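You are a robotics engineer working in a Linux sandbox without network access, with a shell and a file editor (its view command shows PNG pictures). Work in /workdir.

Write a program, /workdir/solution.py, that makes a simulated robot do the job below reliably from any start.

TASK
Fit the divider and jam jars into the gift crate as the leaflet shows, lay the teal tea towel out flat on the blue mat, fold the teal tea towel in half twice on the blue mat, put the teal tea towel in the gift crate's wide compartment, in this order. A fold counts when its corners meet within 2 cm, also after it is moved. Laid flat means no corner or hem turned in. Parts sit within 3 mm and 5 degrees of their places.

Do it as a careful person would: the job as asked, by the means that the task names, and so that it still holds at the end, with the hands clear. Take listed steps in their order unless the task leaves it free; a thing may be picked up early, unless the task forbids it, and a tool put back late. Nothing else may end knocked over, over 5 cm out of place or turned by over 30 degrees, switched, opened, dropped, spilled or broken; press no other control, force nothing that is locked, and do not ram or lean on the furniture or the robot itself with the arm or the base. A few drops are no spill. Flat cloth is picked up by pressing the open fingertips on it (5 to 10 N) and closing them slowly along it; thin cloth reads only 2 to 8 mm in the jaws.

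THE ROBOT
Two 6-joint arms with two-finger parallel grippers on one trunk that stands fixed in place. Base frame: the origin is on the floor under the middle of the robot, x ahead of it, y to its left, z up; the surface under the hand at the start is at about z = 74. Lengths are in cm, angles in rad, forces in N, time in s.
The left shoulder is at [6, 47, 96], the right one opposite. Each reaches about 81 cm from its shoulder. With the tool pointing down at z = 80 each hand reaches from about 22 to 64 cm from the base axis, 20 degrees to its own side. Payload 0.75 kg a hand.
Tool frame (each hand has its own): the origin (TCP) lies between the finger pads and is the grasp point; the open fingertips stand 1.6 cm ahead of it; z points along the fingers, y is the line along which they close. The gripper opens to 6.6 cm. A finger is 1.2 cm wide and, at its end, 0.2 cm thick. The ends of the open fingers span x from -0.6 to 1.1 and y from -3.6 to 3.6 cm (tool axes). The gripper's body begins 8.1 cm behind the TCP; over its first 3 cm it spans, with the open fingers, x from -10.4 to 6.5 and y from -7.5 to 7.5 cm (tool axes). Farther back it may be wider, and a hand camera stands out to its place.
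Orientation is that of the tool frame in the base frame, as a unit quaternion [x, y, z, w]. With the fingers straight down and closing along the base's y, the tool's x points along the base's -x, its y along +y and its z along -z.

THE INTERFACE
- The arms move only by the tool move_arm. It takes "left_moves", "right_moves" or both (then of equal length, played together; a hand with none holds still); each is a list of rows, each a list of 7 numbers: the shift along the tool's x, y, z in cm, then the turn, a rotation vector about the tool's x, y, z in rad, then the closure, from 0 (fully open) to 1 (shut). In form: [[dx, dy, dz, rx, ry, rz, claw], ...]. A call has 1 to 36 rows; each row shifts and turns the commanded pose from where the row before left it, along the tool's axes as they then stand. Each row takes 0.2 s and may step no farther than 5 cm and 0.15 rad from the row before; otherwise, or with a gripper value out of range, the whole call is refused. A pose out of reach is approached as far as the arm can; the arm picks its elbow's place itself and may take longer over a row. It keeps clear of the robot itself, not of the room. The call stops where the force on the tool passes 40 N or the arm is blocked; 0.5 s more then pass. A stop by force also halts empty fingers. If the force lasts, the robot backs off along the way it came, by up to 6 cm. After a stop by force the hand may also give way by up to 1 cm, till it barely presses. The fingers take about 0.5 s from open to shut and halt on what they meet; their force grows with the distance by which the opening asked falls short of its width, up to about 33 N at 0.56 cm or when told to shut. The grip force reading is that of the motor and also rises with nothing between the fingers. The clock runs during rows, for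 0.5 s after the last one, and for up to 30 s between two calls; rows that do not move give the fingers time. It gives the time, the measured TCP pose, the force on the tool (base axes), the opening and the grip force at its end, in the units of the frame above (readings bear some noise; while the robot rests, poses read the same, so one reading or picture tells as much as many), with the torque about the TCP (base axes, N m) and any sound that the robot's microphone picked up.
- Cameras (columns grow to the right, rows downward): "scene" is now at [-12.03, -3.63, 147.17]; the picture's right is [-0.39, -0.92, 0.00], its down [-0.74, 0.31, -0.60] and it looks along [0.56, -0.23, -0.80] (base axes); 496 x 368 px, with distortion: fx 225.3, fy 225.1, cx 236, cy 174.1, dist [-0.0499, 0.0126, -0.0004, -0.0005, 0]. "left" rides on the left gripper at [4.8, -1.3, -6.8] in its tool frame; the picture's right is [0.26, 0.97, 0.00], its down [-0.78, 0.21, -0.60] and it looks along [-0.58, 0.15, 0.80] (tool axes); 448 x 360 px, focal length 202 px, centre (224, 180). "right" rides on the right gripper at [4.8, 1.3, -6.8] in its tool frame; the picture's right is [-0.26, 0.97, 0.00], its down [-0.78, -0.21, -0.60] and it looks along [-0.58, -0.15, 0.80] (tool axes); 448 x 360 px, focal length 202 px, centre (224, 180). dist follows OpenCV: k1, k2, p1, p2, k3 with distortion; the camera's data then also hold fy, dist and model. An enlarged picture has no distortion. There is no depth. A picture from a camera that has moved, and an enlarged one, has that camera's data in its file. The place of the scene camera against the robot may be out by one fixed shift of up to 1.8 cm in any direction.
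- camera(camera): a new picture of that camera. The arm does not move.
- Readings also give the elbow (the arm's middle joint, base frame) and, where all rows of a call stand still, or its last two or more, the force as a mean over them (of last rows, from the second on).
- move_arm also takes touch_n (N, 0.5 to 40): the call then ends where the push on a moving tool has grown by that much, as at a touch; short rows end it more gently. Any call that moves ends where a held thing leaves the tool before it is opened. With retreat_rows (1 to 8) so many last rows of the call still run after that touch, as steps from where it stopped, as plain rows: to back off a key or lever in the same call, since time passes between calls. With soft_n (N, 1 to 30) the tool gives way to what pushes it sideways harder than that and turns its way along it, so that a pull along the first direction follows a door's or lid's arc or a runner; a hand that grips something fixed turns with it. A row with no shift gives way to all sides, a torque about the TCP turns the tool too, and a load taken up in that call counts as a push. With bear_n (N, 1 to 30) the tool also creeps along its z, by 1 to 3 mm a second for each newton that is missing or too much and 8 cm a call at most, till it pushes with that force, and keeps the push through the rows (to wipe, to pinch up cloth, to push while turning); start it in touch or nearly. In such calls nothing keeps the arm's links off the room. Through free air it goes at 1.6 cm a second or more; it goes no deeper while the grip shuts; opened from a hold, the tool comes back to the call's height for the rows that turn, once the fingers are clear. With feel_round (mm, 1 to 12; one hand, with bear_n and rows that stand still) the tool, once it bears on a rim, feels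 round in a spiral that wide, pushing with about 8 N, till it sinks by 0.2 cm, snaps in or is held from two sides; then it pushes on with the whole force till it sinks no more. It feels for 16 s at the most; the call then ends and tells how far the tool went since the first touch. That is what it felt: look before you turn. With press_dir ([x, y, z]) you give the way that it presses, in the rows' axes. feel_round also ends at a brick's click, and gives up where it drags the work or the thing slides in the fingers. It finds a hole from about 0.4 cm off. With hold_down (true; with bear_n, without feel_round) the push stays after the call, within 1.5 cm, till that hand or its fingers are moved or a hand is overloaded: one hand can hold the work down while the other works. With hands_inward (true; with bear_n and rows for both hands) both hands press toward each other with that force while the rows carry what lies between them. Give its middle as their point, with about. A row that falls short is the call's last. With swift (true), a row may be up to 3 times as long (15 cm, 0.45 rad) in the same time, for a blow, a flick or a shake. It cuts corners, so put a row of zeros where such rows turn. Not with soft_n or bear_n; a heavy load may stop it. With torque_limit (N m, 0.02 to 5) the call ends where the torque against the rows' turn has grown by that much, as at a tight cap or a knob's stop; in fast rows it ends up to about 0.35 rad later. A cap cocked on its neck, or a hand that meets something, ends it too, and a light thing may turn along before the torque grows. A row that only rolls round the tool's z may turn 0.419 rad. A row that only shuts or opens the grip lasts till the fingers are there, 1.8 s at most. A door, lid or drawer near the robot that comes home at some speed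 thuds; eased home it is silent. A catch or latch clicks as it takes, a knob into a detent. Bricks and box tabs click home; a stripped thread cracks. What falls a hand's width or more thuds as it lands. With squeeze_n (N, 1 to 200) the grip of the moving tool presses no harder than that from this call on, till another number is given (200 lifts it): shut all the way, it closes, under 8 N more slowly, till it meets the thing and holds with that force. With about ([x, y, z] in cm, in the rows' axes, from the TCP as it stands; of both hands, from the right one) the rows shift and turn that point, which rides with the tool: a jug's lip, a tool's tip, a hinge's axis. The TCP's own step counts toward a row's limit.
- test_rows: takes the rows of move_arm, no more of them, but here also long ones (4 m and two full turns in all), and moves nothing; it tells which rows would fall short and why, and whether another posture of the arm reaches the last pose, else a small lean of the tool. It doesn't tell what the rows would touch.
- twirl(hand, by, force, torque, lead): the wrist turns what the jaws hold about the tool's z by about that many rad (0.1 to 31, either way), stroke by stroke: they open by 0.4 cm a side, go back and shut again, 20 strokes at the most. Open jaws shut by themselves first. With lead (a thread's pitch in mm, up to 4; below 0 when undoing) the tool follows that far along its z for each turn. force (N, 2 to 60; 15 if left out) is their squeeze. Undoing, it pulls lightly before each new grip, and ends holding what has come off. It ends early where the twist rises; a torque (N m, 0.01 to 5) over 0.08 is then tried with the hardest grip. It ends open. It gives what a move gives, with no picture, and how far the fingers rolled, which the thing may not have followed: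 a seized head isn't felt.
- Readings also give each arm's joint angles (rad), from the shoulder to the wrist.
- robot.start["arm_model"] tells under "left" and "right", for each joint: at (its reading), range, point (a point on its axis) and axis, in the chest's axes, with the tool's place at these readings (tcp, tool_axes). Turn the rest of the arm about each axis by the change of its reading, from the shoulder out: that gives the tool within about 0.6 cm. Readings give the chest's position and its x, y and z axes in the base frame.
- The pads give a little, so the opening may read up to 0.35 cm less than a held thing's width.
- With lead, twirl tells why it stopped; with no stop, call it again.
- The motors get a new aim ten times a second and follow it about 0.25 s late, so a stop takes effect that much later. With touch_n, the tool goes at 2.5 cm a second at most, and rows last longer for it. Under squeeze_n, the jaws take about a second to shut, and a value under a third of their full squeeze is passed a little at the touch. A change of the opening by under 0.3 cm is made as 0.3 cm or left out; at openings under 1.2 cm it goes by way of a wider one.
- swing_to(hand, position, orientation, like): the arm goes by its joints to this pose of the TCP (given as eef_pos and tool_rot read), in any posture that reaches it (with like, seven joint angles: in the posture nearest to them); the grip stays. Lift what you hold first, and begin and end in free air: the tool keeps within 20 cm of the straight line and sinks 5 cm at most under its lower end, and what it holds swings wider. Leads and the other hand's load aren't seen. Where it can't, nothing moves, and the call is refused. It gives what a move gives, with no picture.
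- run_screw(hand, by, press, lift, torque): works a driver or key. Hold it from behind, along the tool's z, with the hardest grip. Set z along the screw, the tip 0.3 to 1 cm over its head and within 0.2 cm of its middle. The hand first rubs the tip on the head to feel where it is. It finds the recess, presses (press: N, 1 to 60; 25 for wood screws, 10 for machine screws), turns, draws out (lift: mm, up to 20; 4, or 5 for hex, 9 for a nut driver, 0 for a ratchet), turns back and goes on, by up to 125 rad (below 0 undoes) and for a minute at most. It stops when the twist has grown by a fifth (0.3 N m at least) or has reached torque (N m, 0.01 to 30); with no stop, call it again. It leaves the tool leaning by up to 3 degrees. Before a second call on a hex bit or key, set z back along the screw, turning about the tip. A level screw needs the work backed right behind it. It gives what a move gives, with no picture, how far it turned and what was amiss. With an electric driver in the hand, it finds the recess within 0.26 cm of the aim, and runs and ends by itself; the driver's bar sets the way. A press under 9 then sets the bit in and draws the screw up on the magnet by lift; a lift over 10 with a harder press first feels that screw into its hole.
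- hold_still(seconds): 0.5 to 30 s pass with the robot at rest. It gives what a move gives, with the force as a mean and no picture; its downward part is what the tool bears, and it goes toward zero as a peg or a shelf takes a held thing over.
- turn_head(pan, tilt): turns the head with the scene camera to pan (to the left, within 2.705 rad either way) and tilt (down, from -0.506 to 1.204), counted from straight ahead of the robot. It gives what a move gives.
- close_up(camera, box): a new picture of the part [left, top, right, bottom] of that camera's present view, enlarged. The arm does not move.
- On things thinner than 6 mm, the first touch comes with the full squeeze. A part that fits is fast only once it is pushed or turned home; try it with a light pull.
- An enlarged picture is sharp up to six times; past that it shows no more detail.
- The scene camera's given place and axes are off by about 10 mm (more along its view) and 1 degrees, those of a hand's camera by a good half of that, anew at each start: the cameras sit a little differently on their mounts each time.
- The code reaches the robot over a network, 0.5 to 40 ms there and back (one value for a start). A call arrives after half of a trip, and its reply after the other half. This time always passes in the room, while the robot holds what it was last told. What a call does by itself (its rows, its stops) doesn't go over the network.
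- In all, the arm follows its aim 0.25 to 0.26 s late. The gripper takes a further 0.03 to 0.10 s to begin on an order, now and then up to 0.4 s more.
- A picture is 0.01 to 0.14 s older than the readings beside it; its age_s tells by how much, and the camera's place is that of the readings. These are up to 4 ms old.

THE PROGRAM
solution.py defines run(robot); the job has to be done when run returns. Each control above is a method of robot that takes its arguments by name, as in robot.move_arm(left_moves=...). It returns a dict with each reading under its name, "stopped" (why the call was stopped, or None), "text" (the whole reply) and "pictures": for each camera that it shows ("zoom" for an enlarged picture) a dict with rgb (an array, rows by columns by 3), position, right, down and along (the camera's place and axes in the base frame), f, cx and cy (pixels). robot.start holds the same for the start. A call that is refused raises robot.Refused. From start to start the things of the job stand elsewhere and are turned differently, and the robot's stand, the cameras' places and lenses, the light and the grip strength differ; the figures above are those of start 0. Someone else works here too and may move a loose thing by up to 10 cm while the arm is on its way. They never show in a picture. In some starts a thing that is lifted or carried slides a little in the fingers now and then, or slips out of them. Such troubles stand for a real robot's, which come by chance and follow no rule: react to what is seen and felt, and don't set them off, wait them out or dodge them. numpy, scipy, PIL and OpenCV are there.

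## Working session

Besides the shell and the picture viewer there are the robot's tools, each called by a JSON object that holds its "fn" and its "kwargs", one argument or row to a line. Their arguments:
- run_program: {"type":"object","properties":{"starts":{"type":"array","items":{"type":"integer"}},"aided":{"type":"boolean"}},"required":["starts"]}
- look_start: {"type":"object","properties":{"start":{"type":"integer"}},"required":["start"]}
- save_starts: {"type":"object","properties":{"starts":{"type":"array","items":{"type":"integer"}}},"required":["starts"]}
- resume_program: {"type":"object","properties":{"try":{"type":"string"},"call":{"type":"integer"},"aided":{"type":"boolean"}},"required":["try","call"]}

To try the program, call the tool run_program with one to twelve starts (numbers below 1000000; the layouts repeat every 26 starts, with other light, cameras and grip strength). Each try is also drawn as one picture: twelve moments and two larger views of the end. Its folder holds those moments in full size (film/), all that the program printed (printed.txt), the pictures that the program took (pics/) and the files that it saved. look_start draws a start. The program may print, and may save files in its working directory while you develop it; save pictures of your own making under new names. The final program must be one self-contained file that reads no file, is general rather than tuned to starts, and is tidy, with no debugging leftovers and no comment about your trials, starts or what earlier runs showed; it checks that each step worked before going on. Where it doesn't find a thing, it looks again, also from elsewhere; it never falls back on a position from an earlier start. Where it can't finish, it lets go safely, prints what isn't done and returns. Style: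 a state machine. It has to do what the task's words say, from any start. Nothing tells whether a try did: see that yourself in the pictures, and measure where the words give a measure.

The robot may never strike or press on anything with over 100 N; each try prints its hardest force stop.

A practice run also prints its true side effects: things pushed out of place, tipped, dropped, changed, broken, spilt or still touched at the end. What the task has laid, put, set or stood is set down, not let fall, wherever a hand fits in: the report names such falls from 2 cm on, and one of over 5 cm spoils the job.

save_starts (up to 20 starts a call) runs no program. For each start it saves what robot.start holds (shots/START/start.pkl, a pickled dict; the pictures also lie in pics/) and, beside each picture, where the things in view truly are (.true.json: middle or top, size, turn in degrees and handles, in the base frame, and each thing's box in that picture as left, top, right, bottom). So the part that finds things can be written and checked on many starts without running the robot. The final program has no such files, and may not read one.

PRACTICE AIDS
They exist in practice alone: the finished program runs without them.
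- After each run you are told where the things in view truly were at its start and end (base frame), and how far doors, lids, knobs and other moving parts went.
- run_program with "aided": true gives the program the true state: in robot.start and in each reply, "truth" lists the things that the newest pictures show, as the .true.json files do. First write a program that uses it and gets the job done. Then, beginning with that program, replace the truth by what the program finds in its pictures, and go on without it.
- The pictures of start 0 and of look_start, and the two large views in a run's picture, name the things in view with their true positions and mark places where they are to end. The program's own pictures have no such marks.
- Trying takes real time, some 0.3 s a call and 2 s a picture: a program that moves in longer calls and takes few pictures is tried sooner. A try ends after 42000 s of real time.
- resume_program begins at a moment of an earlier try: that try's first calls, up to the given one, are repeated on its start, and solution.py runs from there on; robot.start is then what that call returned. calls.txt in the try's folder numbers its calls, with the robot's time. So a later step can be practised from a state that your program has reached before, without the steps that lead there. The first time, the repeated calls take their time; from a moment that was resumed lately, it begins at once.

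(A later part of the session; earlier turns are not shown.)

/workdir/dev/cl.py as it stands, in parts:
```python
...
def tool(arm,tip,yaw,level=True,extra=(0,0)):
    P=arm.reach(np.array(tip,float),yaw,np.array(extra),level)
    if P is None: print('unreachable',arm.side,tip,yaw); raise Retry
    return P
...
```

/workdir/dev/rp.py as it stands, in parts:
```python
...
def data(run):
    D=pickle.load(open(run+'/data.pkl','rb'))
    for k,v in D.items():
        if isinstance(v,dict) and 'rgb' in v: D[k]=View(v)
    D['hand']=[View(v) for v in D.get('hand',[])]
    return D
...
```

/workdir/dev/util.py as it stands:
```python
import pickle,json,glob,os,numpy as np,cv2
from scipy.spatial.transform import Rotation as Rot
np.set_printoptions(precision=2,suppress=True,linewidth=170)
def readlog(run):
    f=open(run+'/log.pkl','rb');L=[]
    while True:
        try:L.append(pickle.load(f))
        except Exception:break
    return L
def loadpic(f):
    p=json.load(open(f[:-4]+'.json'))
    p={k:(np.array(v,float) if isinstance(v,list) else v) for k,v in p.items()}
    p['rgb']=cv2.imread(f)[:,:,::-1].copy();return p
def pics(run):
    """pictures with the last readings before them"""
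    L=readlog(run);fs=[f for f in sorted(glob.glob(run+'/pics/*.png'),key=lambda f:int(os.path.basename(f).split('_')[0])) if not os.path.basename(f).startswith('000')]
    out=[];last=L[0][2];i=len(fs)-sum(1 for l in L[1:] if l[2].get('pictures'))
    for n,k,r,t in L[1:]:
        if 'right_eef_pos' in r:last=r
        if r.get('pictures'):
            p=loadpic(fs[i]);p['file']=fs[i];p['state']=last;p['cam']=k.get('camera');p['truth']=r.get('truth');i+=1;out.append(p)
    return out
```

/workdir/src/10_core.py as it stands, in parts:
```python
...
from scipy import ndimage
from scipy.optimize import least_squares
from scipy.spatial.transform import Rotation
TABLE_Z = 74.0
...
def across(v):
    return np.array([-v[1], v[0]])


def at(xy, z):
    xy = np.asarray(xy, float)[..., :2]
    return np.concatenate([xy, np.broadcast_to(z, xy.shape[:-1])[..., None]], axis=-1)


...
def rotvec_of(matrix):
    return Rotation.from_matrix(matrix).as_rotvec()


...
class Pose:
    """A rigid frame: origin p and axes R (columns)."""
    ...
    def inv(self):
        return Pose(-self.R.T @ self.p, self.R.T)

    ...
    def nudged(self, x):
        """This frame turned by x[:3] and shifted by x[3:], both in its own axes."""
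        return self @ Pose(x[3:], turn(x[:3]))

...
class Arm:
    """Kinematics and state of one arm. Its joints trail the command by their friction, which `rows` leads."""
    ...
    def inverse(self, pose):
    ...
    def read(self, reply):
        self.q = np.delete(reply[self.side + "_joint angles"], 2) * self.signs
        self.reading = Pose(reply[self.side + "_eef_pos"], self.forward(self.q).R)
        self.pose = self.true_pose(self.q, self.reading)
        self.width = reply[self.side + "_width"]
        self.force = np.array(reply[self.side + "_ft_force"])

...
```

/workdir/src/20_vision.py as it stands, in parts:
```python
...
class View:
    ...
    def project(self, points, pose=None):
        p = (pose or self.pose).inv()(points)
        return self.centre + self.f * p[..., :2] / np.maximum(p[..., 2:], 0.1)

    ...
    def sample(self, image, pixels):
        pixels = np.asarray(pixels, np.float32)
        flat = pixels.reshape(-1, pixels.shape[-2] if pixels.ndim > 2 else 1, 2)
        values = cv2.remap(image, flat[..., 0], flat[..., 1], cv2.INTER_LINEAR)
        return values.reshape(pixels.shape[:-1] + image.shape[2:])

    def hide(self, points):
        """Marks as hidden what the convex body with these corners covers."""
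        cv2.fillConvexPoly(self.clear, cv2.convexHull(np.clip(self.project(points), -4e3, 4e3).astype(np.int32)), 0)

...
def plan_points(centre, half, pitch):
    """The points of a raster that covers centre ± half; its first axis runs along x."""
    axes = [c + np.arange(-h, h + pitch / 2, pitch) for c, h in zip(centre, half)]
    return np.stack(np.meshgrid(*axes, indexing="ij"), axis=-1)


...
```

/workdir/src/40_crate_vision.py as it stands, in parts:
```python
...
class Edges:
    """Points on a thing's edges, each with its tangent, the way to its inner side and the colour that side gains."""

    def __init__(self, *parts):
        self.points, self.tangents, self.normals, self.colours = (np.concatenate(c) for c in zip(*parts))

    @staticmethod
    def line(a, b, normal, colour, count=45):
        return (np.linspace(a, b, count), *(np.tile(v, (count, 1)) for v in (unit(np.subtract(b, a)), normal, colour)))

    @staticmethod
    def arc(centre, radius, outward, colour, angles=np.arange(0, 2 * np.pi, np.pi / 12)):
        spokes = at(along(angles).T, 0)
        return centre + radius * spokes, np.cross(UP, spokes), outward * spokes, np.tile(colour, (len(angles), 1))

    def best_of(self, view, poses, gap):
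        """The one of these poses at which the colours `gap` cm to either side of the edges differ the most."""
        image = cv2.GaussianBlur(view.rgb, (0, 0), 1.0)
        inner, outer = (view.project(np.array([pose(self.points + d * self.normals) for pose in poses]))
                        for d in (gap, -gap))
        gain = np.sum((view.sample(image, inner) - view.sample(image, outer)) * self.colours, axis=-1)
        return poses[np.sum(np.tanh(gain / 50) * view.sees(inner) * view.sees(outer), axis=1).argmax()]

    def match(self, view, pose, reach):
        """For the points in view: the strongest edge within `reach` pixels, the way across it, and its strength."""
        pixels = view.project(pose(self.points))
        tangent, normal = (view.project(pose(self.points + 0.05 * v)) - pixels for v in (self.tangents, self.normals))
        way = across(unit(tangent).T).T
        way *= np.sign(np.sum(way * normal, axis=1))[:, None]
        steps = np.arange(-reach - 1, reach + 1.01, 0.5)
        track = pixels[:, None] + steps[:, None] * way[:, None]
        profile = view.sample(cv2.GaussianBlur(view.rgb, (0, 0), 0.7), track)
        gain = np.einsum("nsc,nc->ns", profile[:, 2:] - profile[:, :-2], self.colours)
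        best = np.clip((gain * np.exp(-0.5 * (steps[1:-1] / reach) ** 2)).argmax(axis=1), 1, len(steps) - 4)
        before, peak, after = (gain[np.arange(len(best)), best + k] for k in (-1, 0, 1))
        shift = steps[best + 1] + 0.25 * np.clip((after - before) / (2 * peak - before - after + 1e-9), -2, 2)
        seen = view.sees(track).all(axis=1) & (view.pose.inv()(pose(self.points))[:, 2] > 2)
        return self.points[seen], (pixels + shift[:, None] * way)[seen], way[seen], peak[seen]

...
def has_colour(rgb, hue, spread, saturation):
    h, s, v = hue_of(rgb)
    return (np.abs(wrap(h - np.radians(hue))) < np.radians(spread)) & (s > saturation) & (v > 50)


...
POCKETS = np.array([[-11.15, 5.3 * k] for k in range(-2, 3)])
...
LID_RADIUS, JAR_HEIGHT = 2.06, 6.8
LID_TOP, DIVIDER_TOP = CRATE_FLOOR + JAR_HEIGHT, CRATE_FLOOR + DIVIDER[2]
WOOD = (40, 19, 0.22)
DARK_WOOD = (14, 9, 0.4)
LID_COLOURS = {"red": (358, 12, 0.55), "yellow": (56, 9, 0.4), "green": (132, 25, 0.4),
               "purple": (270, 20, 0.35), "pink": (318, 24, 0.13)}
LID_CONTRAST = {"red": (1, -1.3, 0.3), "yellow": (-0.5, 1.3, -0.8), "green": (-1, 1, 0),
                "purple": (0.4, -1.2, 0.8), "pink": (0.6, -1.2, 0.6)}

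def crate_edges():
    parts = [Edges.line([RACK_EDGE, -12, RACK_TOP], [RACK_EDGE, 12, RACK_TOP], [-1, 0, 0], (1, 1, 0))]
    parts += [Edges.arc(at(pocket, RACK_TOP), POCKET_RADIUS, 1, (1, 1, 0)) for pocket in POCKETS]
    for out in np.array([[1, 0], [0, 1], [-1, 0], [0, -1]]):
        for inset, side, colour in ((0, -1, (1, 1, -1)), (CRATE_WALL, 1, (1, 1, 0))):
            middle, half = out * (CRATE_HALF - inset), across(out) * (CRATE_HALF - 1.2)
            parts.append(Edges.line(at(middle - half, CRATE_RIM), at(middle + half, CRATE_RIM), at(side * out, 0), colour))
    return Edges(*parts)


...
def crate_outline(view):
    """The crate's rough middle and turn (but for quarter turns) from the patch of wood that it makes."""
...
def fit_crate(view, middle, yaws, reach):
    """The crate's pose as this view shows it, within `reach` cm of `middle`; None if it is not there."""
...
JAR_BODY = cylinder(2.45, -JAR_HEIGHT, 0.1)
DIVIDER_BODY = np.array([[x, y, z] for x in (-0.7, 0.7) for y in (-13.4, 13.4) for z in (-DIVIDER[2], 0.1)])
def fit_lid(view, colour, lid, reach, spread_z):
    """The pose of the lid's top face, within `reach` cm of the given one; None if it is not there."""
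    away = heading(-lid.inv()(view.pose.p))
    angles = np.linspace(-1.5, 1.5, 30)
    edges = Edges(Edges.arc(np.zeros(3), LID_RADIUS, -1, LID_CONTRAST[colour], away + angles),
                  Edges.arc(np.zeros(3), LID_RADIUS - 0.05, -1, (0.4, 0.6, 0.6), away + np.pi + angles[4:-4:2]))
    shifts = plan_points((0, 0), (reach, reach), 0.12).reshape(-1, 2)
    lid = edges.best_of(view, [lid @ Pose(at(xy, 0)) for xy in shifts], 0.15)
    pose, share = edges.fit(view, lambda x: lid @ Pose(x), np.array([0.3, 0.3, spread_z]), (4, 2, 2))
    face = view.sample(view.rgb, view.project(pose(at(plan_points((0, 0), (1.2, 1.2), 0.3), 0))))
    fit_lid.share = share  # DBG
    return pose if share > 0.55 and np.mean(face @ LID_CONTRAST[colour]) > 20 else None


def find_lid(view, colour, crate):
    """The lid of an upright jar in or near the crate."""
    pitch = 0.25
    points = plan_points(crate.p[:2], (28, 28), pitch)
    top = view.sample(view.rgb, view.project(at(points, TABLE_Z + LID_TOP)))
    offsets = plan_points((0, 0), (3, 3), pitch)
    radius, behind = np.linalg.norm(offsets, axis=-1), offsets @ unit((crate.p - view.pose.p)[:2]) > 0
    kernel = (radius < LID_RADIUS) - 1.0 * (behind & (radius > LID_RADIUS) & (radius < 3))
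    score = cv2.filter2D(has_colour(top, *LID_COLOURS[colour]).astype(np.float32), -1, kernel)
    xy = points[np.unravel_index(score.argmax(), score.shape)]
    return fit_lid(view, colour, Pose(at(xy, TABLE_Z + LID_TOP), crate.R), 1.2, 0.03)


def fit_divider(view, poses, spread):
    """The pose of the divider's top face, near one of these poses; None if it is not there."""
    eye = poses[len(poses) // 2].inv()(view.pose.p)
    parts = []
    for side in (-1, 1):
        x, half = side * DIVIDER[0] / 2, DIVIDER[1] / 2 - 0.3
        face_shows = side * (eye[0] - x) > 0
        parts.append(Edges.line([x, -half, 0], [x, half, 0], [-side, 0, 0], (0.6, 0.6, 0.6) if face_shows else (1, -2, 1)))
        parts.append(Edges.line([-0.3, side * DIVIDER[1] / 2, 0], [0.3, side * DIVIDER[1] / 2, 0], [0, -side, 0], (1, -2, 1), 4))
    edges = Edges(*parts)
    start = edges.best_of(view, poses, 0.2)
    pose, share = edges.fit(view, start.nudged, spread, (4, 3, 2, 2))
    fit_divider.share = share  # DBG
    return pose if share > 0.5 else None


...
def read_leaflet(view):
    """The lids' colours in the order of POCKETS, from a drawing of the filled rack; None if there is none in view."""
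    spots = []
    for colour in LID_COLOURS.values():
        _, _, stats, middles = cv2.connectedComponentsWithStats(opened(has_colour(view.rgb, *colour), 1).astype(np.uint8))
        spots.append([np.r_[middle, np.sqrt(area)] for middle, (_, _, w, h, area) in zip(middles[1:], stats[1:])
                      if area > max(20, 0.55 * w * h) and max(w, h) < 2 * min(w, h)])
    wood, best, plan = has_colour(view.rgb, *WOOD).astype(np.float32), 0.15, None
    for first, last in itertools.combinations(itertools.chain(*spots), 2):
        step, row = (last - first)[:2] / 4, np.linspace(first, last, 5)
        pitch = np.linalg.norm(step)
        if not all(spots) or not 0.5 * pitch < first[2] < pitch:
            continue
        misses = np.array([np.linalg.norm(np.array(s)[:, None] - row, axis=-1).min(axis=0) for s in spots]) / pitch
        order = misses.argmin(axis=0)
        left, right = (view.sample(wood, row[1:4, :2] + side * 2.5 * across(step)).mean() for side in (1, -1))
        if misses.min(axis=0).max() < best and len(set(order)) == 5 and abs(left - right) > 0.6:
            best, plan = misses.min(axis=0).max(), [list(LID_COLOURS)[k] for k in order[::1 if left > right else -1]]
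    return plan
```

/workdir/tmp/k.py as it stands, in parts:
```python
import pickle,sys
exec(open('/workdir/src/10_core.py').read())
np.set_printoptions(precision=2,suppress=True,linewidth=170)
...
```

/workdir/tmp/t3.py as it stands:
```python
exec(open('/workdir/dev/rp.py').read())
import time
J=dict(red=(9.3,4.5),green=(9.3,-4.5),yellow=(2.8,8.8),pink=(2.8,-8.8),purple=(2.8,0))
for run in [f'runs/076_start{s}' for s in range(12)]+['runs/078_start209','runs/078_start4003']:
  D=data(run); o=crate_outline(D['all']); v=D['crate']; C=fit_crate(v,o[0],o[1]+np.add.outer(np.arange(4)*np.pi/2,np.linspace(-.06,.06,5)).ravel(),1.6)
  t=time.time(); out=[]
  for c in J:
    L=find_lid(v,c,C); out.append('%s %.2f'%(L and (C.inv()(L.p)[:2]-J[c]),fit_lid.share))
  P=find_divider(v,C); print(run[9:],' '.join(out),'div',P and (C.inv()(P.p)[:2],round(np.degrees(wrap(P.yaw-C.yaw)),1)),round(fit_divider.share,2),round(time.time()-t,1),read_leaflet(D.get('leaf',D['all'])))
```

View /workdir/tmp/m.png

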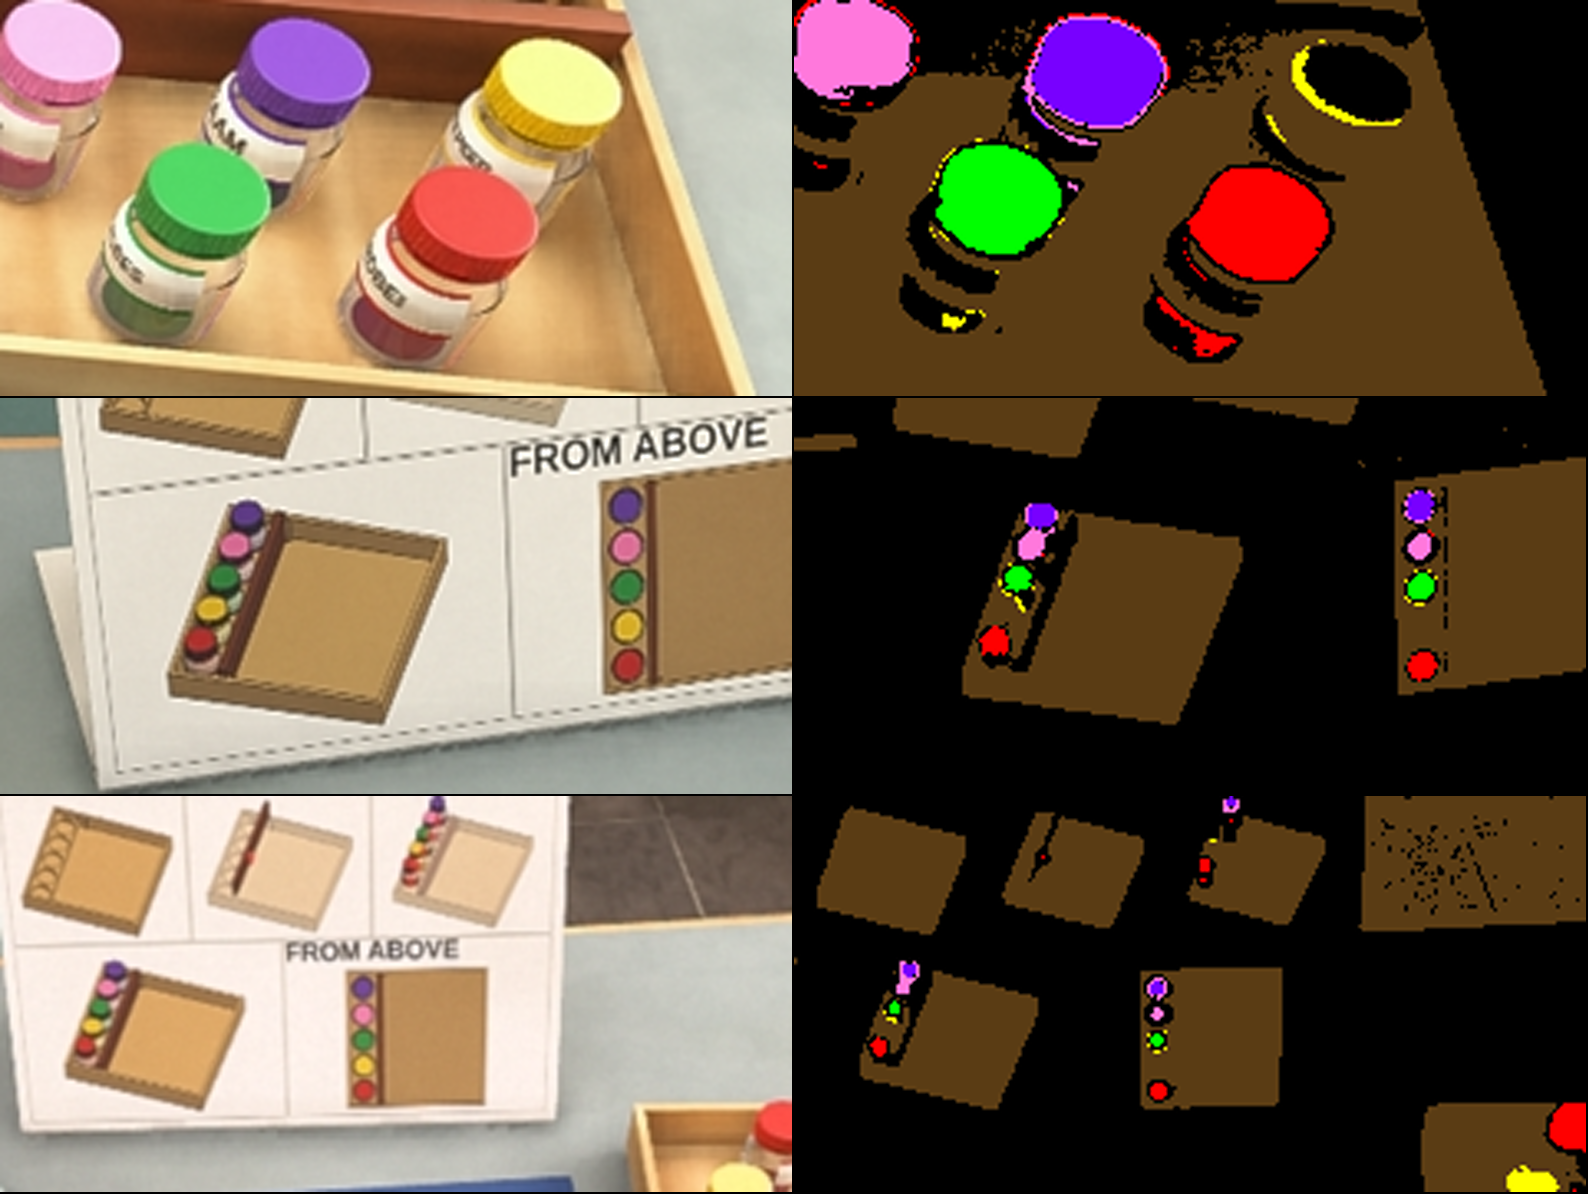

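```bash
cd /workdir; python3 - <<'E'
p='src/40_crate_vision.py'; s=open(p).read()
s=s.replace('''    """Points on a thing's edges, each with its tangent, the way to its inner side and the colour that side gains."""

    def __init__(self, *parts):
        self.points, self.tangents, self.normals, self.colours = (np.concatenate(c) for c in zip(*parts))
''','''    """Points on a thing's edges, each with its tangent, the way to its inner side and the colour that side gains."""

    def __init__(self, parts, channels=lambda rgb: rgb):
        self.points, self.tangents, self.normals, self.colours = (np.concatenate(c) for c in zip(*parts))
        self.channels = channels
''')
s=s.replace("image = cv2.GaussianBlur(view.rgb, (0, 0), 1.0)","image = self.channels(cv2.GaussianBlur(view.rgb, (0, 0), 1.0))")
s=s.replace("view.sample(cv2.GaussianBlur(view.rgb, (0, 0), 0.7), track)","view.sample(self.channels(cv2.GaussianBlur(view.rgb, (0, 0), 0.7)), track)")
s=s.replace("return Edges(*parts)","return Edges(parts)").replace("edges = Edges(*parts)","edges = Edges(parts)")
i=s.index('LID_COLOURS = '); j=s.index('def crate_edges')
s=s[:i]+'''LID_COLOURS = {"red": lambda r, g, b: r - np.maximum(g, b) - 2 * np.abs(g - b),
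               "yellow": lambda r, g, b: g - b - 1.5 * np.abs(r - g),
               "green": lambda r, g, b: g - np.maximum(r, b),
               "purple": lambda r, g, b: 2 * np.minimum(b - r, r - g),
               "pink": lambda r, g, b: 1.5 * (np.minimum(r, b) - g) - 3 * np.maximum(b - r, 0)}


def likeness(rgb, colour):
    return np.maximum(LID_COLOURS[colour](*np.moveaxis(rgb, -1, 0)), -20)


'''+s[j:]
s=s.replace('''    edges = Edges(Edges.arc(np.zeros(3), LID_RADIUS, -1, LID_CONTRAST[colour], away + angles),
                  Edges.arc(np.zeros(3), LID_RADIUS - 0.05, -1, (0.4, 0.6, 0.6), away + np.pi + angles[4:-4:2]))
''','''    edges = Edges([Edges.arc(np.zeros(3), LID_RADIUS, -1, (1, 0), away + angles),
                   Edges.arc(np.zeros(3), LID_RADIUS - 0.05, -1, (0, 0.5), away + np.pi + angles[4:-4:2])],
                  lambda rgb: np.dstack([likeness(rgb, colour), rgb.sum(axis=-1)]))
''')
s=s.replace("np.mean(face @ LID_CONTRAST[colour]) > 20","likeness(face, colour).mean() > 15")
i=s.index('    offsets = plan_points((0, 0), (3, 3)'); j=s.index('    xy = points[np.unravel_index(score.argmax()')
s=s[:i]+'''    score = spot_filter(likeness(top, colour), LID_RADIUS / pitch)
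'''+s[j:]
s=s.replace('''def find_lid(''','''def spot_filter(image, radius):
    return cv2.GaussianBlur(image, (0, 0), 0.55 * radius) - cv2.GaussianBlur(image, (0, 0), 1.2 * radius)


def find_lid(''')
s=s.replace("crate.R), 1.2, 0.03)","crate.R), 1.5, 0.03)")
i=s.index('    spots = []\n'); j=s.index('    wood, best, plan')
s=s[:i]+'''    spots = []
    for colour in LID_COLOURS:
        score = spot_filter(likeness(view.rgb, colour), 4)
        peaks = np.argwhere((score == ndimage.maximum_filter(score, 9)) & (score > 4))
        spots.append(peaks[np.argsort(-score[tuple(peaks.T)])[:16], ::-1].astype(float))
    if min(map(len, spots)) == 0:
        return None
'''+s[j:]
i=s.index('        step, row = (last - first)'); j=s.index('    return plan')
s=s[:i]+'''        step, row = (last - first) / 4, np.linspace(first, last, 5)
        pitch = np.linalg.norm(step)
        if not 6 < pitch < 30:
            continue
        misses = np.array([np.linalg.norm(s[:, None] - row, axis=-1).min(axis=0) for s in spots]) / pitch
        order, miss = misses.argmin(axis=0), misses.min(axis=0).max()
        left, right = (view.sample(wood, row[1:4] + side * 2.5 * across(step)).mean() for side in (1, -1))
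        if miss < best and len(set(order)) == 5 and abs(left - right) > 0.6:
            best, plan = miss, [list(LID_COLOURS)[k] for k in order[::1 if left > right else -1]]
'''+s[j:]
s=s.replace(".astype(np.float32), 0.15, None",".astype(np.float32), 0.25, None")
open(p,'w').write(s)
E
python3 tmp/t3.py
```

```text
start0 [ 0.06 -0.08] 1.00 [ 0.07 -0.02] 1.00 [ 0.04 -0.06] 1.00 [-0.01 -0.05] 0.98 [ 0.08 -0.07] 1.00 div (array([-2.46, -0.1 ]), np.float64(0.1)) 0.99 0.3 ['red', 'yellow', 'green', 'pink', 'purple']
start1 [-0.13  0.04] 1.00 [-0.1   0.04] 1.00 [-0.07  0.01] 1.00 [-0.08  0.05] 1.00 [-0.13 -0.04] 1.00 div (array([-2.52,  0.05]), np.float64(0.1)) 0.91 0.3 ['red', 'yellow', 'green', 'pink', 'purple']
start2 [-0.16  0.06] 1.00 [-0.13  0.07] 1.00 [-0.11  0.09] 1.00 [-0.11  0.1 ] 1.00 [-0.22  0.06] 0.93 div (array([-2.56,  0.1 ]), np.float64(-0.0)) 0.94 0.3 ['red', 'yellow', 'green', 'pink', 'purple']
start3 [0.02 0.08] 1.00 [0.04 0.07] 1.00 [0.04 0.02] 1.00 [-0.04  8.78] 1.00 [0.1  0.16] 0.95 div (array([-2.48,  0.06]), np.float64(-0.0)) 0.99 0.3 None
start4 [-0.13 -0.08] 1.00 [-0.11 -0.05] 1.00 [-0.1  -0.11] 1.00 [-0.09 -0.08] 1.00 [-0.05 -0.13] 1.00 div (array([-2.56, -0.13]), np.float64(0.1)) 0.85 0.4 ['red', 'yellow', 'green', 'pink', 'purple']
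start5 [-0.09 -0.08] 1.00 [-0.07 -0.04] 1.00 [-0.07 -0.05] 1.00 [-0.07 -0.1 ] 1.00 [-0.06 -0.16] 1.00 div (array([-2.53, -0.08]), np.float64(0.0)) 0.94 0.5 ['red', 'yellow', 'green', 'pink', 'purple']
start6 [0.03 0.18] 1.00 [0.04 0.14] 1.00 [0.04 0.09] 1.00 [0.03 0.16] 1.00 [0.03 0.18] 1.00 div (array([-2.49,  0.17]), np.float64(-0.0)) 0.92 0.5 ['red', 'yellow', 'green', 'pink', 'purple']
start7 [-0.14 -0.09] 1.00 [-0.12 -0.07] 1.00 [-0.07 -0.11] 1.00 [-0.1  -0.11] 1.00 [-0.12 -0.2 ] 1.00 div (array([-2.55, -0.12]), np.float64(0.0)) 0.93 0.5 None
start8 [ 0.06 -0.08] 1.00 [ 0.06 -0.09] 1.00 [ 0.02 -0.07] 0.98 [-0.04 -0.  ] 0.85 [ 0.08 -0.1 ] 1.00 div (array([-2.43, -0.13]), np.float64(0.1)) 0.99 0.5 None
start9 [-0.06  0.11] 1.00 [-0.06  0.06] 1.00 [-0.03  0.02] 1.00 [-0.05  0.09] 1.00 [-0.07  0.17] 1.00 div (array([-2.52,  0.08]), np.float64(-0.0)) 0.95 0.4 ['red', 'yellow', 'green', 'pink', 'purple']
start10 [ 0.08 -0.01] 1.00 [ 0.09 -0.02] 1.00 [ 0.04 -0.02] 1.00 [-0.03 -0.02] 1.00 [ 0.12 -0.02] 1.00 div (array([-2.46, -0.02]), np.float64(0.0)) 1.0 0.5 ['red', 'yellow', 'green', 'pink', 'purple']
start11 [ 0.11 -0.02] 1.00 [ 0.11 -0.01] 1.00 [ 0.05 -0.05] 1.00 [-0.03 -0.04] 0.95 [ 0.15 -0.01] 1.00 div (array([-2.43,  0.02]), np.float64(0.1)) 0.99 0.5 None
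start209 [-0.14  0.05] 1.00 [-0.11  0.05] 1.00 [-0.05  0.06] 1.00 [-0.14  0.11] 1.00 [-0.16  0.02] 1.00 div (array([-2.52,  0.09]), np.float64(0.1)) 0.93 0.5 ['red', 'yellow', 'green', 'pink', 'purple']
start4003 [-0.15 -0.08] 0.95 [-0.1  -0.03] 1.00 [-0.    0.02] 0.90 [-0.11 -0.01] 1.00 [-0.15 -0.03] 1.00 div (array([-2.55, -0.4 ]), np.float64(-0.1)) 0.88 0.6 ['red', 'yellow', 'green', 'pink', 'purple']
```

```bash
cd /workdir; python3 - <<'E'
p='src/40_crate_vision.py'; s=open(p).read()
i=s.index('def find_lid('); j=s.index('def fit_divider')
s=s[:i]+'''def find_lids(view, crate):
    """The lid of each jar that stands upright in or near the crate."""
    pitch = 0.25
    points = plan_points(crate.p[:2], (28, 28), pitch)
    top = view.sample(view.rgb, view.project(at(points, TABLE_Z + LID_TOP)))
    lids, free = {}, np.ones(points.shape[:2])
    for colour in LID_COLOURS:
        score = spot_filter(likeness(top, colour), LID_RADIUS / pitch) * free
        xy = points[np.unravel_index(score.argmax(), score.shape)]
        lid = fit_lid(view, colour, Pose(at(xy, TABLE_Z + LID_TOP), crate.R), 1.5, 0.03)
        if lid:
            lids[colour] = lid
            free *= np.linalg.norm(points - lid.p[:2], axis=-1) > 2.5
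    return lids


'''+s[j:]
i=s.index('    spots = []\n')
s=s[:i]+'''    images = [likeness(view.rgb, colour) for colour in LID_COLOURS]
    score = np.max([spot_filter(image, 4) for image in images], axis=0)
    peaks = np.argwhere(score == ndimage.maximum_filter(score, 7))
    spots = peaks[np.argsort(-score[tuple(peaks.T)])[:120], ::-1].astype(float)
    wood, best, plan = has_colour(view.rgb, *WOOD).astype(np.float32), 5.0, None
    for first, last in itertools.combinations(spots, 2):
        step = (last - first) / 4
        gaps = np.linalg.norm(np.linspace(first, last, 5)[:, None] - spots, axis=-1)
        if not 6 < np.linalg.norm(step) < 30 or gaps.min(axis=1).max() > 0.25 * np.linalg.norm(step):
            continue
        row = spots[gaps.argmin(axis=1)]
        votes = np.array([view.sample(image, row) for image in images]).T
        places, order = linear_sum_assignment(-votes)
        left, right = (view.sample(wood, row[1:4] + side * 2.5 * across(step)).mean() for side in (1, -1))
        if votes[places, order].min() > best and abs(left - right) > 0.6:
            best, plan = votes[places, order].min(), [list(LID_COLOURS)[k] for k in order[::1 if left > right else -1]]
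    return plan
'''
s=s.replace("- 3 * np.maximum(b - r, 0)","- 4 * np.maximum(b - r - 5, 0)")
open(p,'w').write(s)
p='src/10_core.py'; s=open(p).read()
s=s.replace('import least_squares','import least_squares, linear_sum_assignment'); open(p,'w').write(s)
p='tmp/t3.py'; s=open(p).read()
s=s.replace("  for c in J:\n    L=find_lid(v,c,C); out.append('%s %.2f'%(L and (C.inv()(L.p)[:2]-J[c]),fit_lid.share))","  Ls=find_lids(v,C)\n  for c in J:\n    L=Ls.get(c); out.append('%s'%(L and (C.inv()(L.p)[:2]-J[c]),))")
open(p,'w').write(s)
E
python3 tmp/t3.py
```

```text
start0 [ 0.06 -0.08] [ 0.07 -0.02] [ 0.04 -0.06] [-0.01 -0.05] [ 0.08 -0.07] div (array([-2.46, -0.1 ]), np.float64(0.1)) 0.99 0.5 ['red', 'yellow', 'green', 'pink', 'purple']
start1 [-0.13  0.04] [-0.1   0.04] [-0.07  0.01] [-0.08  0.05] [-0.13 -0.04] div (array([-2.52,  0.05]), np.float64(0.1)) 0.91 0.5 ['red', 'yellow', 'green', 'pink', 'purple']
start2 [-0.16  0.06] [-0.13  0.07] [-0.11  0.09] [-0.11  0.1 ] [-0.22  0.06] div (array([-2.56,  0.1 ]), np.float64(-0.0)) 0.94 0.5 ['red', 'yellow', 'green', 'pink', 'purple']
start3 [0.02 0.08] [0.04 0.07] [0.04 0.02] [-0.01  0.16] [0.1  0.16] div (array([-2.48,  0.06]), np.float64(-0.0)) 0.99 0.4 ['red', 'yellow', 'green', 'pink', 'purple']
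start4 [-0.13 -0.08] [-0.11 -0.05] [-0.1  -0.11] [-0.09 -0.08] [-0.05 -0.13] div (array([-2.56, -0.13]), np.float64(0.1)) 0.85 0.5 ['red', 'yellow', 'green', 'pink', 'purple']
start5 [-0.09 -0.08] [-0.07 -0.04] [-0.07 -0.05] [-0.07 -0.1 ] [-0.06 -0.16] div (array([-2.53, -0.08]), np.float64(0.0)) 0.94 0.5 ['red', 'yellow', 'green', 'pink', 'purple']
start6 [0.03 0.18] [0.04 0.14] [0.04 0.09] [0.03 0.16] [0.03 0.18] div (array([-2.49,  0.17]), np.float64(-0.0)) 0.92 0.5 ['red', 'yellow', 'green', 'pink', 'purple']
start7 [-0.14 -0.09] [-0.12 -0.07] [-0.07 -0.11] [-0.1  -0.11] [-0.12 -0.2 ] div (array([-2.55, -0.12]), np.float64(0.0)) 0.93 0.5 ['red', 'yellow', 'green', 'pink', 'purple']
start8 [ 0.06 -0.08] [ 0.06 -0.09] [ 0.02 -0.07] [-0.04 -0.  ] [ 0.08 -0.1 ] div (array([-2.43, -0.13]), np.float64(0.1)) 0.99 0.4 ['red', 'yellow', 'green', 'pink', 'purple']
start9 [-0.06  0.11] [-0.06  0.06] [-0.03  0.02] [-0.05  0.09] [-0.07  0.17] div (array([-2.52,  0.08]), np.float64(-0.0)) 0.95 0.5 ['red', 'yellow', 'green', 'pink', 'purple']
start10 [ 0.08 -0.01] [ 0.09 -0.02] [ 0.04 -0.02] [-0.03 -0.02] [ 0.12 -0.02] div (array([-2.46, -0.02]), np.float64(0.0)) 1.0 0.5 ['red', 'yellow', 'green', 'pink', 'purple']
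start11 [ 0.11 -0.02] [ 0.11 -0.01] [ 0.05 -0.05] [-0.03 -0.04] [ 0.15 -0.01] div (array([-2.43,  0.02]), np.float64(0.1)) 0.99 0.5 ['red', 'yellow', 'green', 'pink', 'purple']
start209 [-0.14  0.05] [-0.11  0.05] [-0.05  0.06] [-0.14  0.11] [-0.16  0.02] div (array([-2.52,  0.09]), np.float64(0.1)) 0.93 0.5 ['red', 'yellow', 'green', 'pink', 'purple']
start4003 [-0.15 -0.08] [-0.1  -0.03] [-0.    0.02] [-0.11 -0.01] [-0.15 -0.03] div (array([-2.55, -0.4 ]), np.float64(-0.1)) 0.88 0.6 ['red', 'yellow', 'green', 'pink', 'purple']
```

```bash
cd /workdir; cat > tmp/t4.py <<'E'
exec(open('/workdir/dev/rp.py').read())
J=dict(red=(9.3,4.5),green=(9.3,-4.5),yellow=(2.8,8.8),pink=(2.8,-8.8),purple=(2.8,0))
W=[2.8,1.1,1.1,1.1,1.1]+[5.8,4.3,4.3,4.3]*3
for run in('runs/078_start209','runs/078_start4003'):
  D=data(run); o=crate_outline(D['all']); C0=fit_crate(D['crate'],o[0],o[1]+np.add.outer(np.arange(4)*np.pi/2,np.linspace(-.06,.06,5)).ravel(),1.6)
  for k in (0,1,2,3,5,6,7,8,9,10,11,12,13,14,15,16):
    v,t=D['hand'][k],D['tags'][k]; w=W[k]; tool=Pose(t[3],t[4])
    for s in(-1,1): v.hide(tool((FINGER+[0,w/2,0])*[1,s,1]))
    if k>4:
        col=['yellow','red','pink'][(k-5)//4]
        g=C0@Pose(at(J[col],LID_TOP)) if w>5 else Pose(tool.p,C0.R)
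        L=fit_lid(v,col,g,.8,.3); sh=fit_lid.share
    else:
        g=C0@Pose([-2.5,0,DIVIDER_TOP]) if k==0 else Pose(tool.p,C0.R)
        L=fit_divider(v,[g@Pose([x,0,0]) for x in np.arange(-.6,.61,.1)],np.array([.01,.005,.01,.3,.3,.15])); sh=fit_divider.share
    jars=dict(J)
    for n,kk,pk in(('yellow',7,1),('red',11,0),('pink',15,3)):
        if k>=kk: jars[n]=POCKETS[pk]
    for n,xy in jars.items(): v.hide(C0(JAR_BODY+at(xy,LID_TOP)))
    if k>4 and L: v.hide(L(JAR_BODY))
    v.hide(C0(DIVIDER_BODY+[-2.5 if k<2 else -7.6,0,DIVIDER_TOP+(3.5 if k in(2,3) else 0)]))
    P=fit_crate(v,C0.p[:2],C0.yaw+np.linspace(-.02,.02,3),.8)
    print('%-16s %.2f'%(t[0],sh),'tool',L and tool.inv()(L.p),'crate',L and P and (P.inv()(L.p),np.degrees(rotvec_of(P.R.T@L.R))))
E
python3 tmp/t4.py
```

```text
over div         0.78 tool [0.01 0.48 4.42] crate (array([-2.59,  0.08,  5.85]), array([-0.23,  0.04, -0.25]))
div held         0.94 tool [ 0.   -0.08  0.05] crate (array([-2.48,  0.14,  4.87]), array([ 0.03,  0.02, -0.03]))
over slot        1.00 tool [-0.   -0.08  0.11] crate (array([-7.35, -0.11,  8.88]), array([ 0.12, -0.04, -0.12]))
over slot 2      1.00 tool [-0.   -0.09  0.11] crate (array([-7.69, -0.  ,  8.82]), array([0.04, 0.01, 0.07]))
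over quince      0.85 tool [-0.26 -0.37  4.26] crate (array([2.78, 8.74, 7.5 ]), array([-0.01,  0.04,  0.1 ]))
held             0.77 tool [ 0.47  0.05 -0.23] crate None
over pocket      0.77 tool [ 0.52  0.02 -0.31] crate (array([-10.99,  -5.55,  10.41]), array([0.02, 0.02, 0.19]))
over pocket 2    0.81 tool [ 0.48  0.02 -0.27] crate (array([-11.26,  -5.8 ,  10.17]), array([-0.03,  0.13,  0.16]))
over strawberry  0.90 tool [-0.94 -0.19  5.29] crate (array([9.31, 4.58, 7.18]), array([-0.03, -0.01,  0.2 ]))
held             0.84 tool [ 0.36 -0.02 -0.  ] crate (array([9.84, 4.39, 7.47]), array([-0.05,  0.01,  0.23]))
over pocket      0.79 tool [-0.13 -0.21  0.19] crate (array([-11.21,  -9.71,   9.94]), array([-0.05, -0.03,  0.19]))
over pocket 2    0.71 tool [-0.01 -0.13  0.16] crate (array([-11.14, -10.7 ,   9.28]), array([0.  , 0.02, 0.02]))
over rhubarb     0.93 tool [-0.97 -0.27  5.17] crate (array([ 2.83, -8.63,  7.28]), array([-0.03,  0.01, -0.02]))
held             0.68 tool [-0.34  0.06  0.08] crate (array([ 3.37, -8.84,  7.44]), array([0.08, 0.02, 0.15]))
over pocket      0.82 tool [-0.11  0.17 -0.32] crate (array([-10.97,   5.11,  10.21]), array([0.07, 0.1 , 0.11]))
over pocket 2    0.88 tool [-0.18  0.18 -0.24] crate (array([-11.47,   5.34,  10.09]), array([0.04, 0.09, 0.28]))
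over div         0.59 tool [0.59 0.36 4.71] crate (array([-2.52, -0.06,  5.38]), array([ 0.17, -0.02,  0.04]))
div held         0.00 tool None crate None
over slot        0.40 tool None crate None
over slot 2      0.00 tool None crate None
over quince      1.00 tool [ 0.27 -0.15  4.2 ] crate (array([2.8 , 8.83, 7.39]), array([ 0.02, -0.05,  0.03]))
held             0.91 tool [0.12 0.04 0.19] crate None
over pocket      0.97 tool [0.16 0.03 0.15] crate (array([-11.28,  -5.49,   9.8 ]), array([0.07, 0.02, 0.06]))
over pocket 2    0.97 tool [0.15 0.04 0.17] crate (array([-11.26,  -5.53,   9.84]), array([-0.04,  0.07,  0.02]))
over strawberry  0.98 tool [-0.46 -0.05  4.52] crate (array([9.3 , 4.61, 7.17]), array([-0.01,  0.02, -0.23]))
held             0.88 tool [-0.02  0.02  0.16] crate (array([9.54, 4.6 , 7.33]), array([-0.05, -0.01, -0.04]))
over pocket      0.91 tool [-0.03  0.    0.23] crate (array([-11.46, -10.35,   9.43]), array([ 0.01,  0.03, -0.12]))
over pocket 2    0.94 tool [0.   0.01 0.32] crate (array([-11.17, -10.69,   9.89]), array([-0.02,  0.03, -0.16]))
over rhubarb     1.00 tool [-0.19 -0.42  4.14] crate (array([ 2.75, -8.79,  7.35]), array([-0.01,  0.07, -0.12]))
held             0.88 tool [0.25 0.02 0.09] crate (array([ 2.97, -8.78,  7.43]), array([-0.03,  0.02, -0.33]))
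over pocket      0.82 tool [0.27 0.02 0.04] crate (array([-11.03,   4.83,  10.16]), array([ 0.02, -0.  , -0.07]))
over pocket 2    0.88 tool [ 0.29 -0.    0.02] crate (array([-10.89,   4.76,   9.97]), array([0.03, 0.02, 0.09]))
```

```bash
cd /workdir; cat > tmp/t4.py <<'E'
exec(open('/workdir/dev/rp.py').read())
np.set_printoptions(precision=1,suppress=True,linewidth=190)
for run in('runs/078_start4003','runs/078_start209'):
    L=readlog(run); st=L[0][2]; a=Arm('right',st); cmd=a.reading; qc=a.inverse(cmd); sg=np.zeros(6); print(run)
    for n,(name,k,r,_) in enumerate(L):
        if name!='move_arm' or 'right_moves' not in k: continue
        if r['stopped']: break
        q0=a.q.copy(); qs=qc.copy()
        for row in k['right_moves']:
            cmd=cmd.nudged(np.r_[row[3:6],row[:3]]); q=a.inverse(cmd); d=q-qc; qc=q
        a.read(r)
        if n>42: print(n,'cmd-act',1000*(qc-a.q),'  moved',np.clip(1000*(a.q-q0),-99,99).round().astype(int),' last',np.clip(1000*d,-9,9).round().astype(int),len(k['right_moves']))
E
python3 tmp/t4.py
```

```text
runs/078_start4003
47 cmd-act [ 3.2 14.2  8.6 -1.1 -9.9  5.2]   moved [ 99  99 -21  -4 -99 -99]  last [ 0  9  9  0 -9  0] 11
49 cmd-act [  2.8   7.4  17.9  -0.6 -14.1   1.4]   moved [  5  99  49  -2 -99  23]  last [ 1  9  9  0 -9  3] 4
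50 cmd-act [ 0.8  7.4 11.9 -0.6 -8.1  1.4]   moved [ 2  0  6  0 -6  0]  last [0 0 0 0 0 0] 1
52 cmd-act [  0.3 -21.6  -4.3  -6.7   6.1   1.9]   moved [  0 -96  -4   6  95 -18]  last [ 0 -9 -4  0  9 -2] 4
53 cmd-act [  5.6 -20.8   8.4   2.8  -1.9   7.8]   moved [ 99 -34  49 -11 -11  99]  last [ 9 -7  9  0 -2  9] 4
55 cmd-act [  6.  -20.4   8.5   4.1  -3.3   7. ]   moved [7 0 0 9 0 5]  last [ 7  0  0  9 -1  4] 1
57 cmd-act [ 5.5 12.3  2.4 -0.3  1.2  2.7]   moved [  1  22  10  -4 -36   3]  last [ 0  9  1 -1 -9  0] 3
58 cmd-act [  5.4  41.8   7.4   2.9 -30.2   0.4]   moved [  0  32   6  -3 -41  -5]  last [ 0  9  1  0 -9 -2] 3
60 cmd-act [  5.4  41.8   7.4  -2.1 -30.2   5.4]   moved [ 0  0  0  5  0 -5]  last [0 0 0 0 0 0] 1
61 cmd-act [  0.9 -16.1 -19.9   0.4  13.    2.5]   moved [  6 -99 -21  -3  99  12]  last [ 0 -9 -9 -1  9  4] 2
62 cmd-act [-5.6  5.  -8.9 -0.4  3.1 -9.2]   moved [-99  99 -99  -2  99 -99]  last [-9  9 -9  0  9 -9] 5
64 cmd-act [ -1.    7.9  12.2  -1.3 -13.7  -1. ]   moved [-12  61  40   9 -99 -21]  last [-2  9  9  1 -9 -4] 3
65 cmd-act [  1.    5.9  10.2   0.7 -10.7  -1. ]   moved [-2  2  2 -2 -3  0]  last [0 0 0 0 0 0] 1
67 cmd-act [-0.1 17.9  1.8  3.8 -6.8 -3.1]   moved [ 99 -99  99  -9 -99  99]  last [ 0  9  9  0 -9  0] 17
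69 cmd-act [ -5.6 -14.5 -11.4   4.8   4.9 -10.7]   moved [-5  1 -7  9 12 -7]  last [-9 -9 -9  9  9 -9] 1
71 cmd-act [-2.8 12.   8.1  0.1 -9.  -2.6]   moved [ -3  39   0  -4 -37  -9]  last [ 0  9  2 -1 -9  0] 3
72 cmd-act [ 1.2 14.9  3.9  1.4 -5.7 -1. ]   moved [  1  35  13  -1 -50   5]  last [ 1  9  9  0 -9  4] 2
73 cmd-act [-4.8 14.9  3.9  0.4 -5.7  0. ]   moved [ 6  0  0  1  0 -1]  last [0 0 0 0 0 0] 1
74 cmd-act [ -2.7 -20.   -5.2   3.2   3.3   0.6]   moved [ -7 -99 -37  -3  99   0]  last [-1 -9 -9  0  9  3] 2
75 cmd-act [  1.5   7.9 -10.3  -2.1   0.6   2.5]   moved [-99  99 -99  -2  99 -99]  last [-9  9 -9  0  9 -9] 7
77 cmd-act [  7.9   8.1   9.2  -0.9 -10.9   8.5]   moved [ -6  77  21   9 -99  -7]  last [ 0  9  7  2 -9  0] 3
78 cmd-act [ 7.9  7.1  7.2 -0.9 -4.9  8.5]   moved [ 0  1  2  0 -6  0]  last [0 0 0 0 0 0] 1
80 cmd-act [ 2.3  7.1  5.3  5.5  0.2 -3.7]   moved [ 99 -99  99  -7 -99  99]  last [ 0  9  9  0 -9 -1] 20
82 cmd-act [  1.4 -16.2 -11.    3.    8.9   1.7]   moved [-19 -23   0  10  26 -30]  last [-9 -9 -9  7  9 -9] 1
84 cmd-act [10.1  2.3  9.1  4.  -3.4  6.3]   moved [  1  63   2 -12 -54  14]  last [ 2  9  3 -2 -9  4] 3
85 cmd-act [  3.1  10.8  11.4  11.  -10.3  -9.9]   moved [  7  37   8  -2 -49   9]  last [ 1  9  9  3 -9 -2] 2
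86 cmd-act [  3.1  10.8  11.4  12.  -13.3 -14.9]   moved [ 0  0  0 -1  3  5]  last [0 0 0 0 0 0] 1
87 cmd-act [ -1.7 -16.6  -9.3   4.4   4.9  -5. ]   moved [  0 -99 -31   7  99  -9]  last [-2 -9 -9  4  9 -8] 2
88 cmd-act [ -4.8  15.7 -23.5  -7.2  12.5  -1.7]   moved [-99  99 -99   1  47 -99]  last [-9  9 -9 -1  9 -9] 5
90 cmd-act [-5.2 14.1 -2.4 -7.6  1.  -3.2]   moved [ -9  99  11  -1 -99  -7]  last [-3  9  4 -1 -9 -3] 3
91 cmd-act [-5.2 12.1 -2.4 -7.6  3.  -1.2]   moved [ 0  2  0  0 -2 -2]  last [0 0 0 0 0 0] 1
93 cmd-act [ 1.2  6.   5.8  1.9 -6.3  0. ]   moved [ 99  99 -99   7  99  99]  last [ 0  9  9  0 -9  0] 17
95 cmd-act [  4.8 -26.5   4.7   0.4  -6.5   3.2]   moved [ 0  2  5 -9 -9  6]  last [ 4 -9  4 -9 -9  9] 1
97 cmd-act [ 5.4  5.3  7.9  8.7 -5.4  2.3]   moved [  2  22   4   0 -40   3]  last [ 1  9  2  1 -9  1] 3
98 cmd-act [ 5.4  6.2 10.9  3.8 -4.3  4.2]   moved [  0  27   5   5 -37  -2]  last [ 0  9  6  2 -9 -1] 2
99 cmd-act [ 2.4  6.2 10.9 -0.2 -4.3  4.2]   moved [3 0 0 4 0 0]  last [0 0 0 0 0 0] 1
100 cmd-act [  0.5 -27.2  -1.1  -1.5  -1.9   2.8]   moved [ -3 -77 -31  -4  99   2]  last [-2 -9 -9 -3  9  0] 2
101 cmd-act [  2.5  -9.4 -10.3  -8.4   0.2   3.2]   moved [-99 -99  76  -3  99  99]  last [-9 -9 -9 -1  9 -9] 11
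runs/078_start209
47 cmd-act [  0.2  20.6   6.1  -1.8 -12.4  -5. ]   moved [ 99  99  99  -1 -99 -99]  last [ 0  9  9  0 -9  0] 20
49 cmd-act [-2.5 18.2  1.4 -9.5 -5.7  3. ]   moved [  4  99  51   5 -99  -7]  last [ 0  9  9 -1 -9  0] 4
50 cmd-act [-2.5 15.2 -0.6 -7.5 -1.7 -1. ]   moved [ 0  3  2 -2 -4  4]  last [0 0 0 0 0 0] 1
52 cmd-act [ -2.7 -20.1  -7.8 -11.4   4.5   2.4]   moved [ -2 -99 -23  -5  99   0]  last [-1 -9 -6 -1  9  0] 4
53 cmd-act [ -2.6 -16.7  10.7  -4.7 -16.7  -1.3]   moved [ 46 -99  99  -5 -44  59]  last [ 9 -9  9  1 -9  9] 4
55 cmd-act [ -4.6  -6.5   0.6   3.1  -6.2 -11.7]   moved [  5 -11  18   3 -23  -4]  last [ 3 -1  8  9 -9 -9] 1
57 cmd-act [-5.4 16.6 -6.7 -7.8 -8.5  0.7]   moved [ -7  47  -9  14 -26 -17]  last [-1  9 -9  1 -9 -2] 3
58 cmd-act [-2.5 21.9  1.6 -9.7 -3.1  2.4]   moved [  2  75  17  -3 -98   5]  last [ 2  9  5 -4 -9  4] 3
60 cmd-act [-2.5 19.9  1.6 -9.7 -2.1  2.4]   moved [ 0  2  0  0 -1  0]  last [0 0 0 0 0 0] 1
61 cmd-act [  1.6 -13.8  -7.1  -7.5   7.2   4.5]   moved [ -4 -99 -43  -2  99  -2]  last [ 2 -9 -9 -4  9  5] 2
62 cmd-act [  5.   21.  -17.7  -7.9   8.    9.1]   moved [ 99  99 -99   0  99  99]  last [ 9  9 -9 -1  9  9] 4
64 cmd-act [ -0.7  13.4   5.6  -3.2 -10.7   0.4]   moved [ 12  99   4 -11 -99  21]  last [ 2  9  3 -2 -9  4] 3
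65 cmd-act [-2.7 12.4  3.6 -0.2 -5.7 -6.6]   moved [ 2  1  2 -3 -5  7]  last [0 0 0 0 0 0] 1
67 cmd-act [-8.8 17.3  6.3 -7.8 -7.9 -6.1]   moved [-99 -99  99   9 -99 -99]  last [ 0  9  9 -1 -9  1] 17
69 cmd-act [ -6.9 -13.9   7.  -13.2   0.2   2.1]   moved [-12  -2   1   0  11 -23]  last [-9 -9  2 -5  9 -9] 1
71 cmd-act [ -7.3  26.4   9.6 -18.  -19.    0.2]   moved [  1  30   6   3 -40  18]  last [ 0  9  3 -1 -9  3] 3
```

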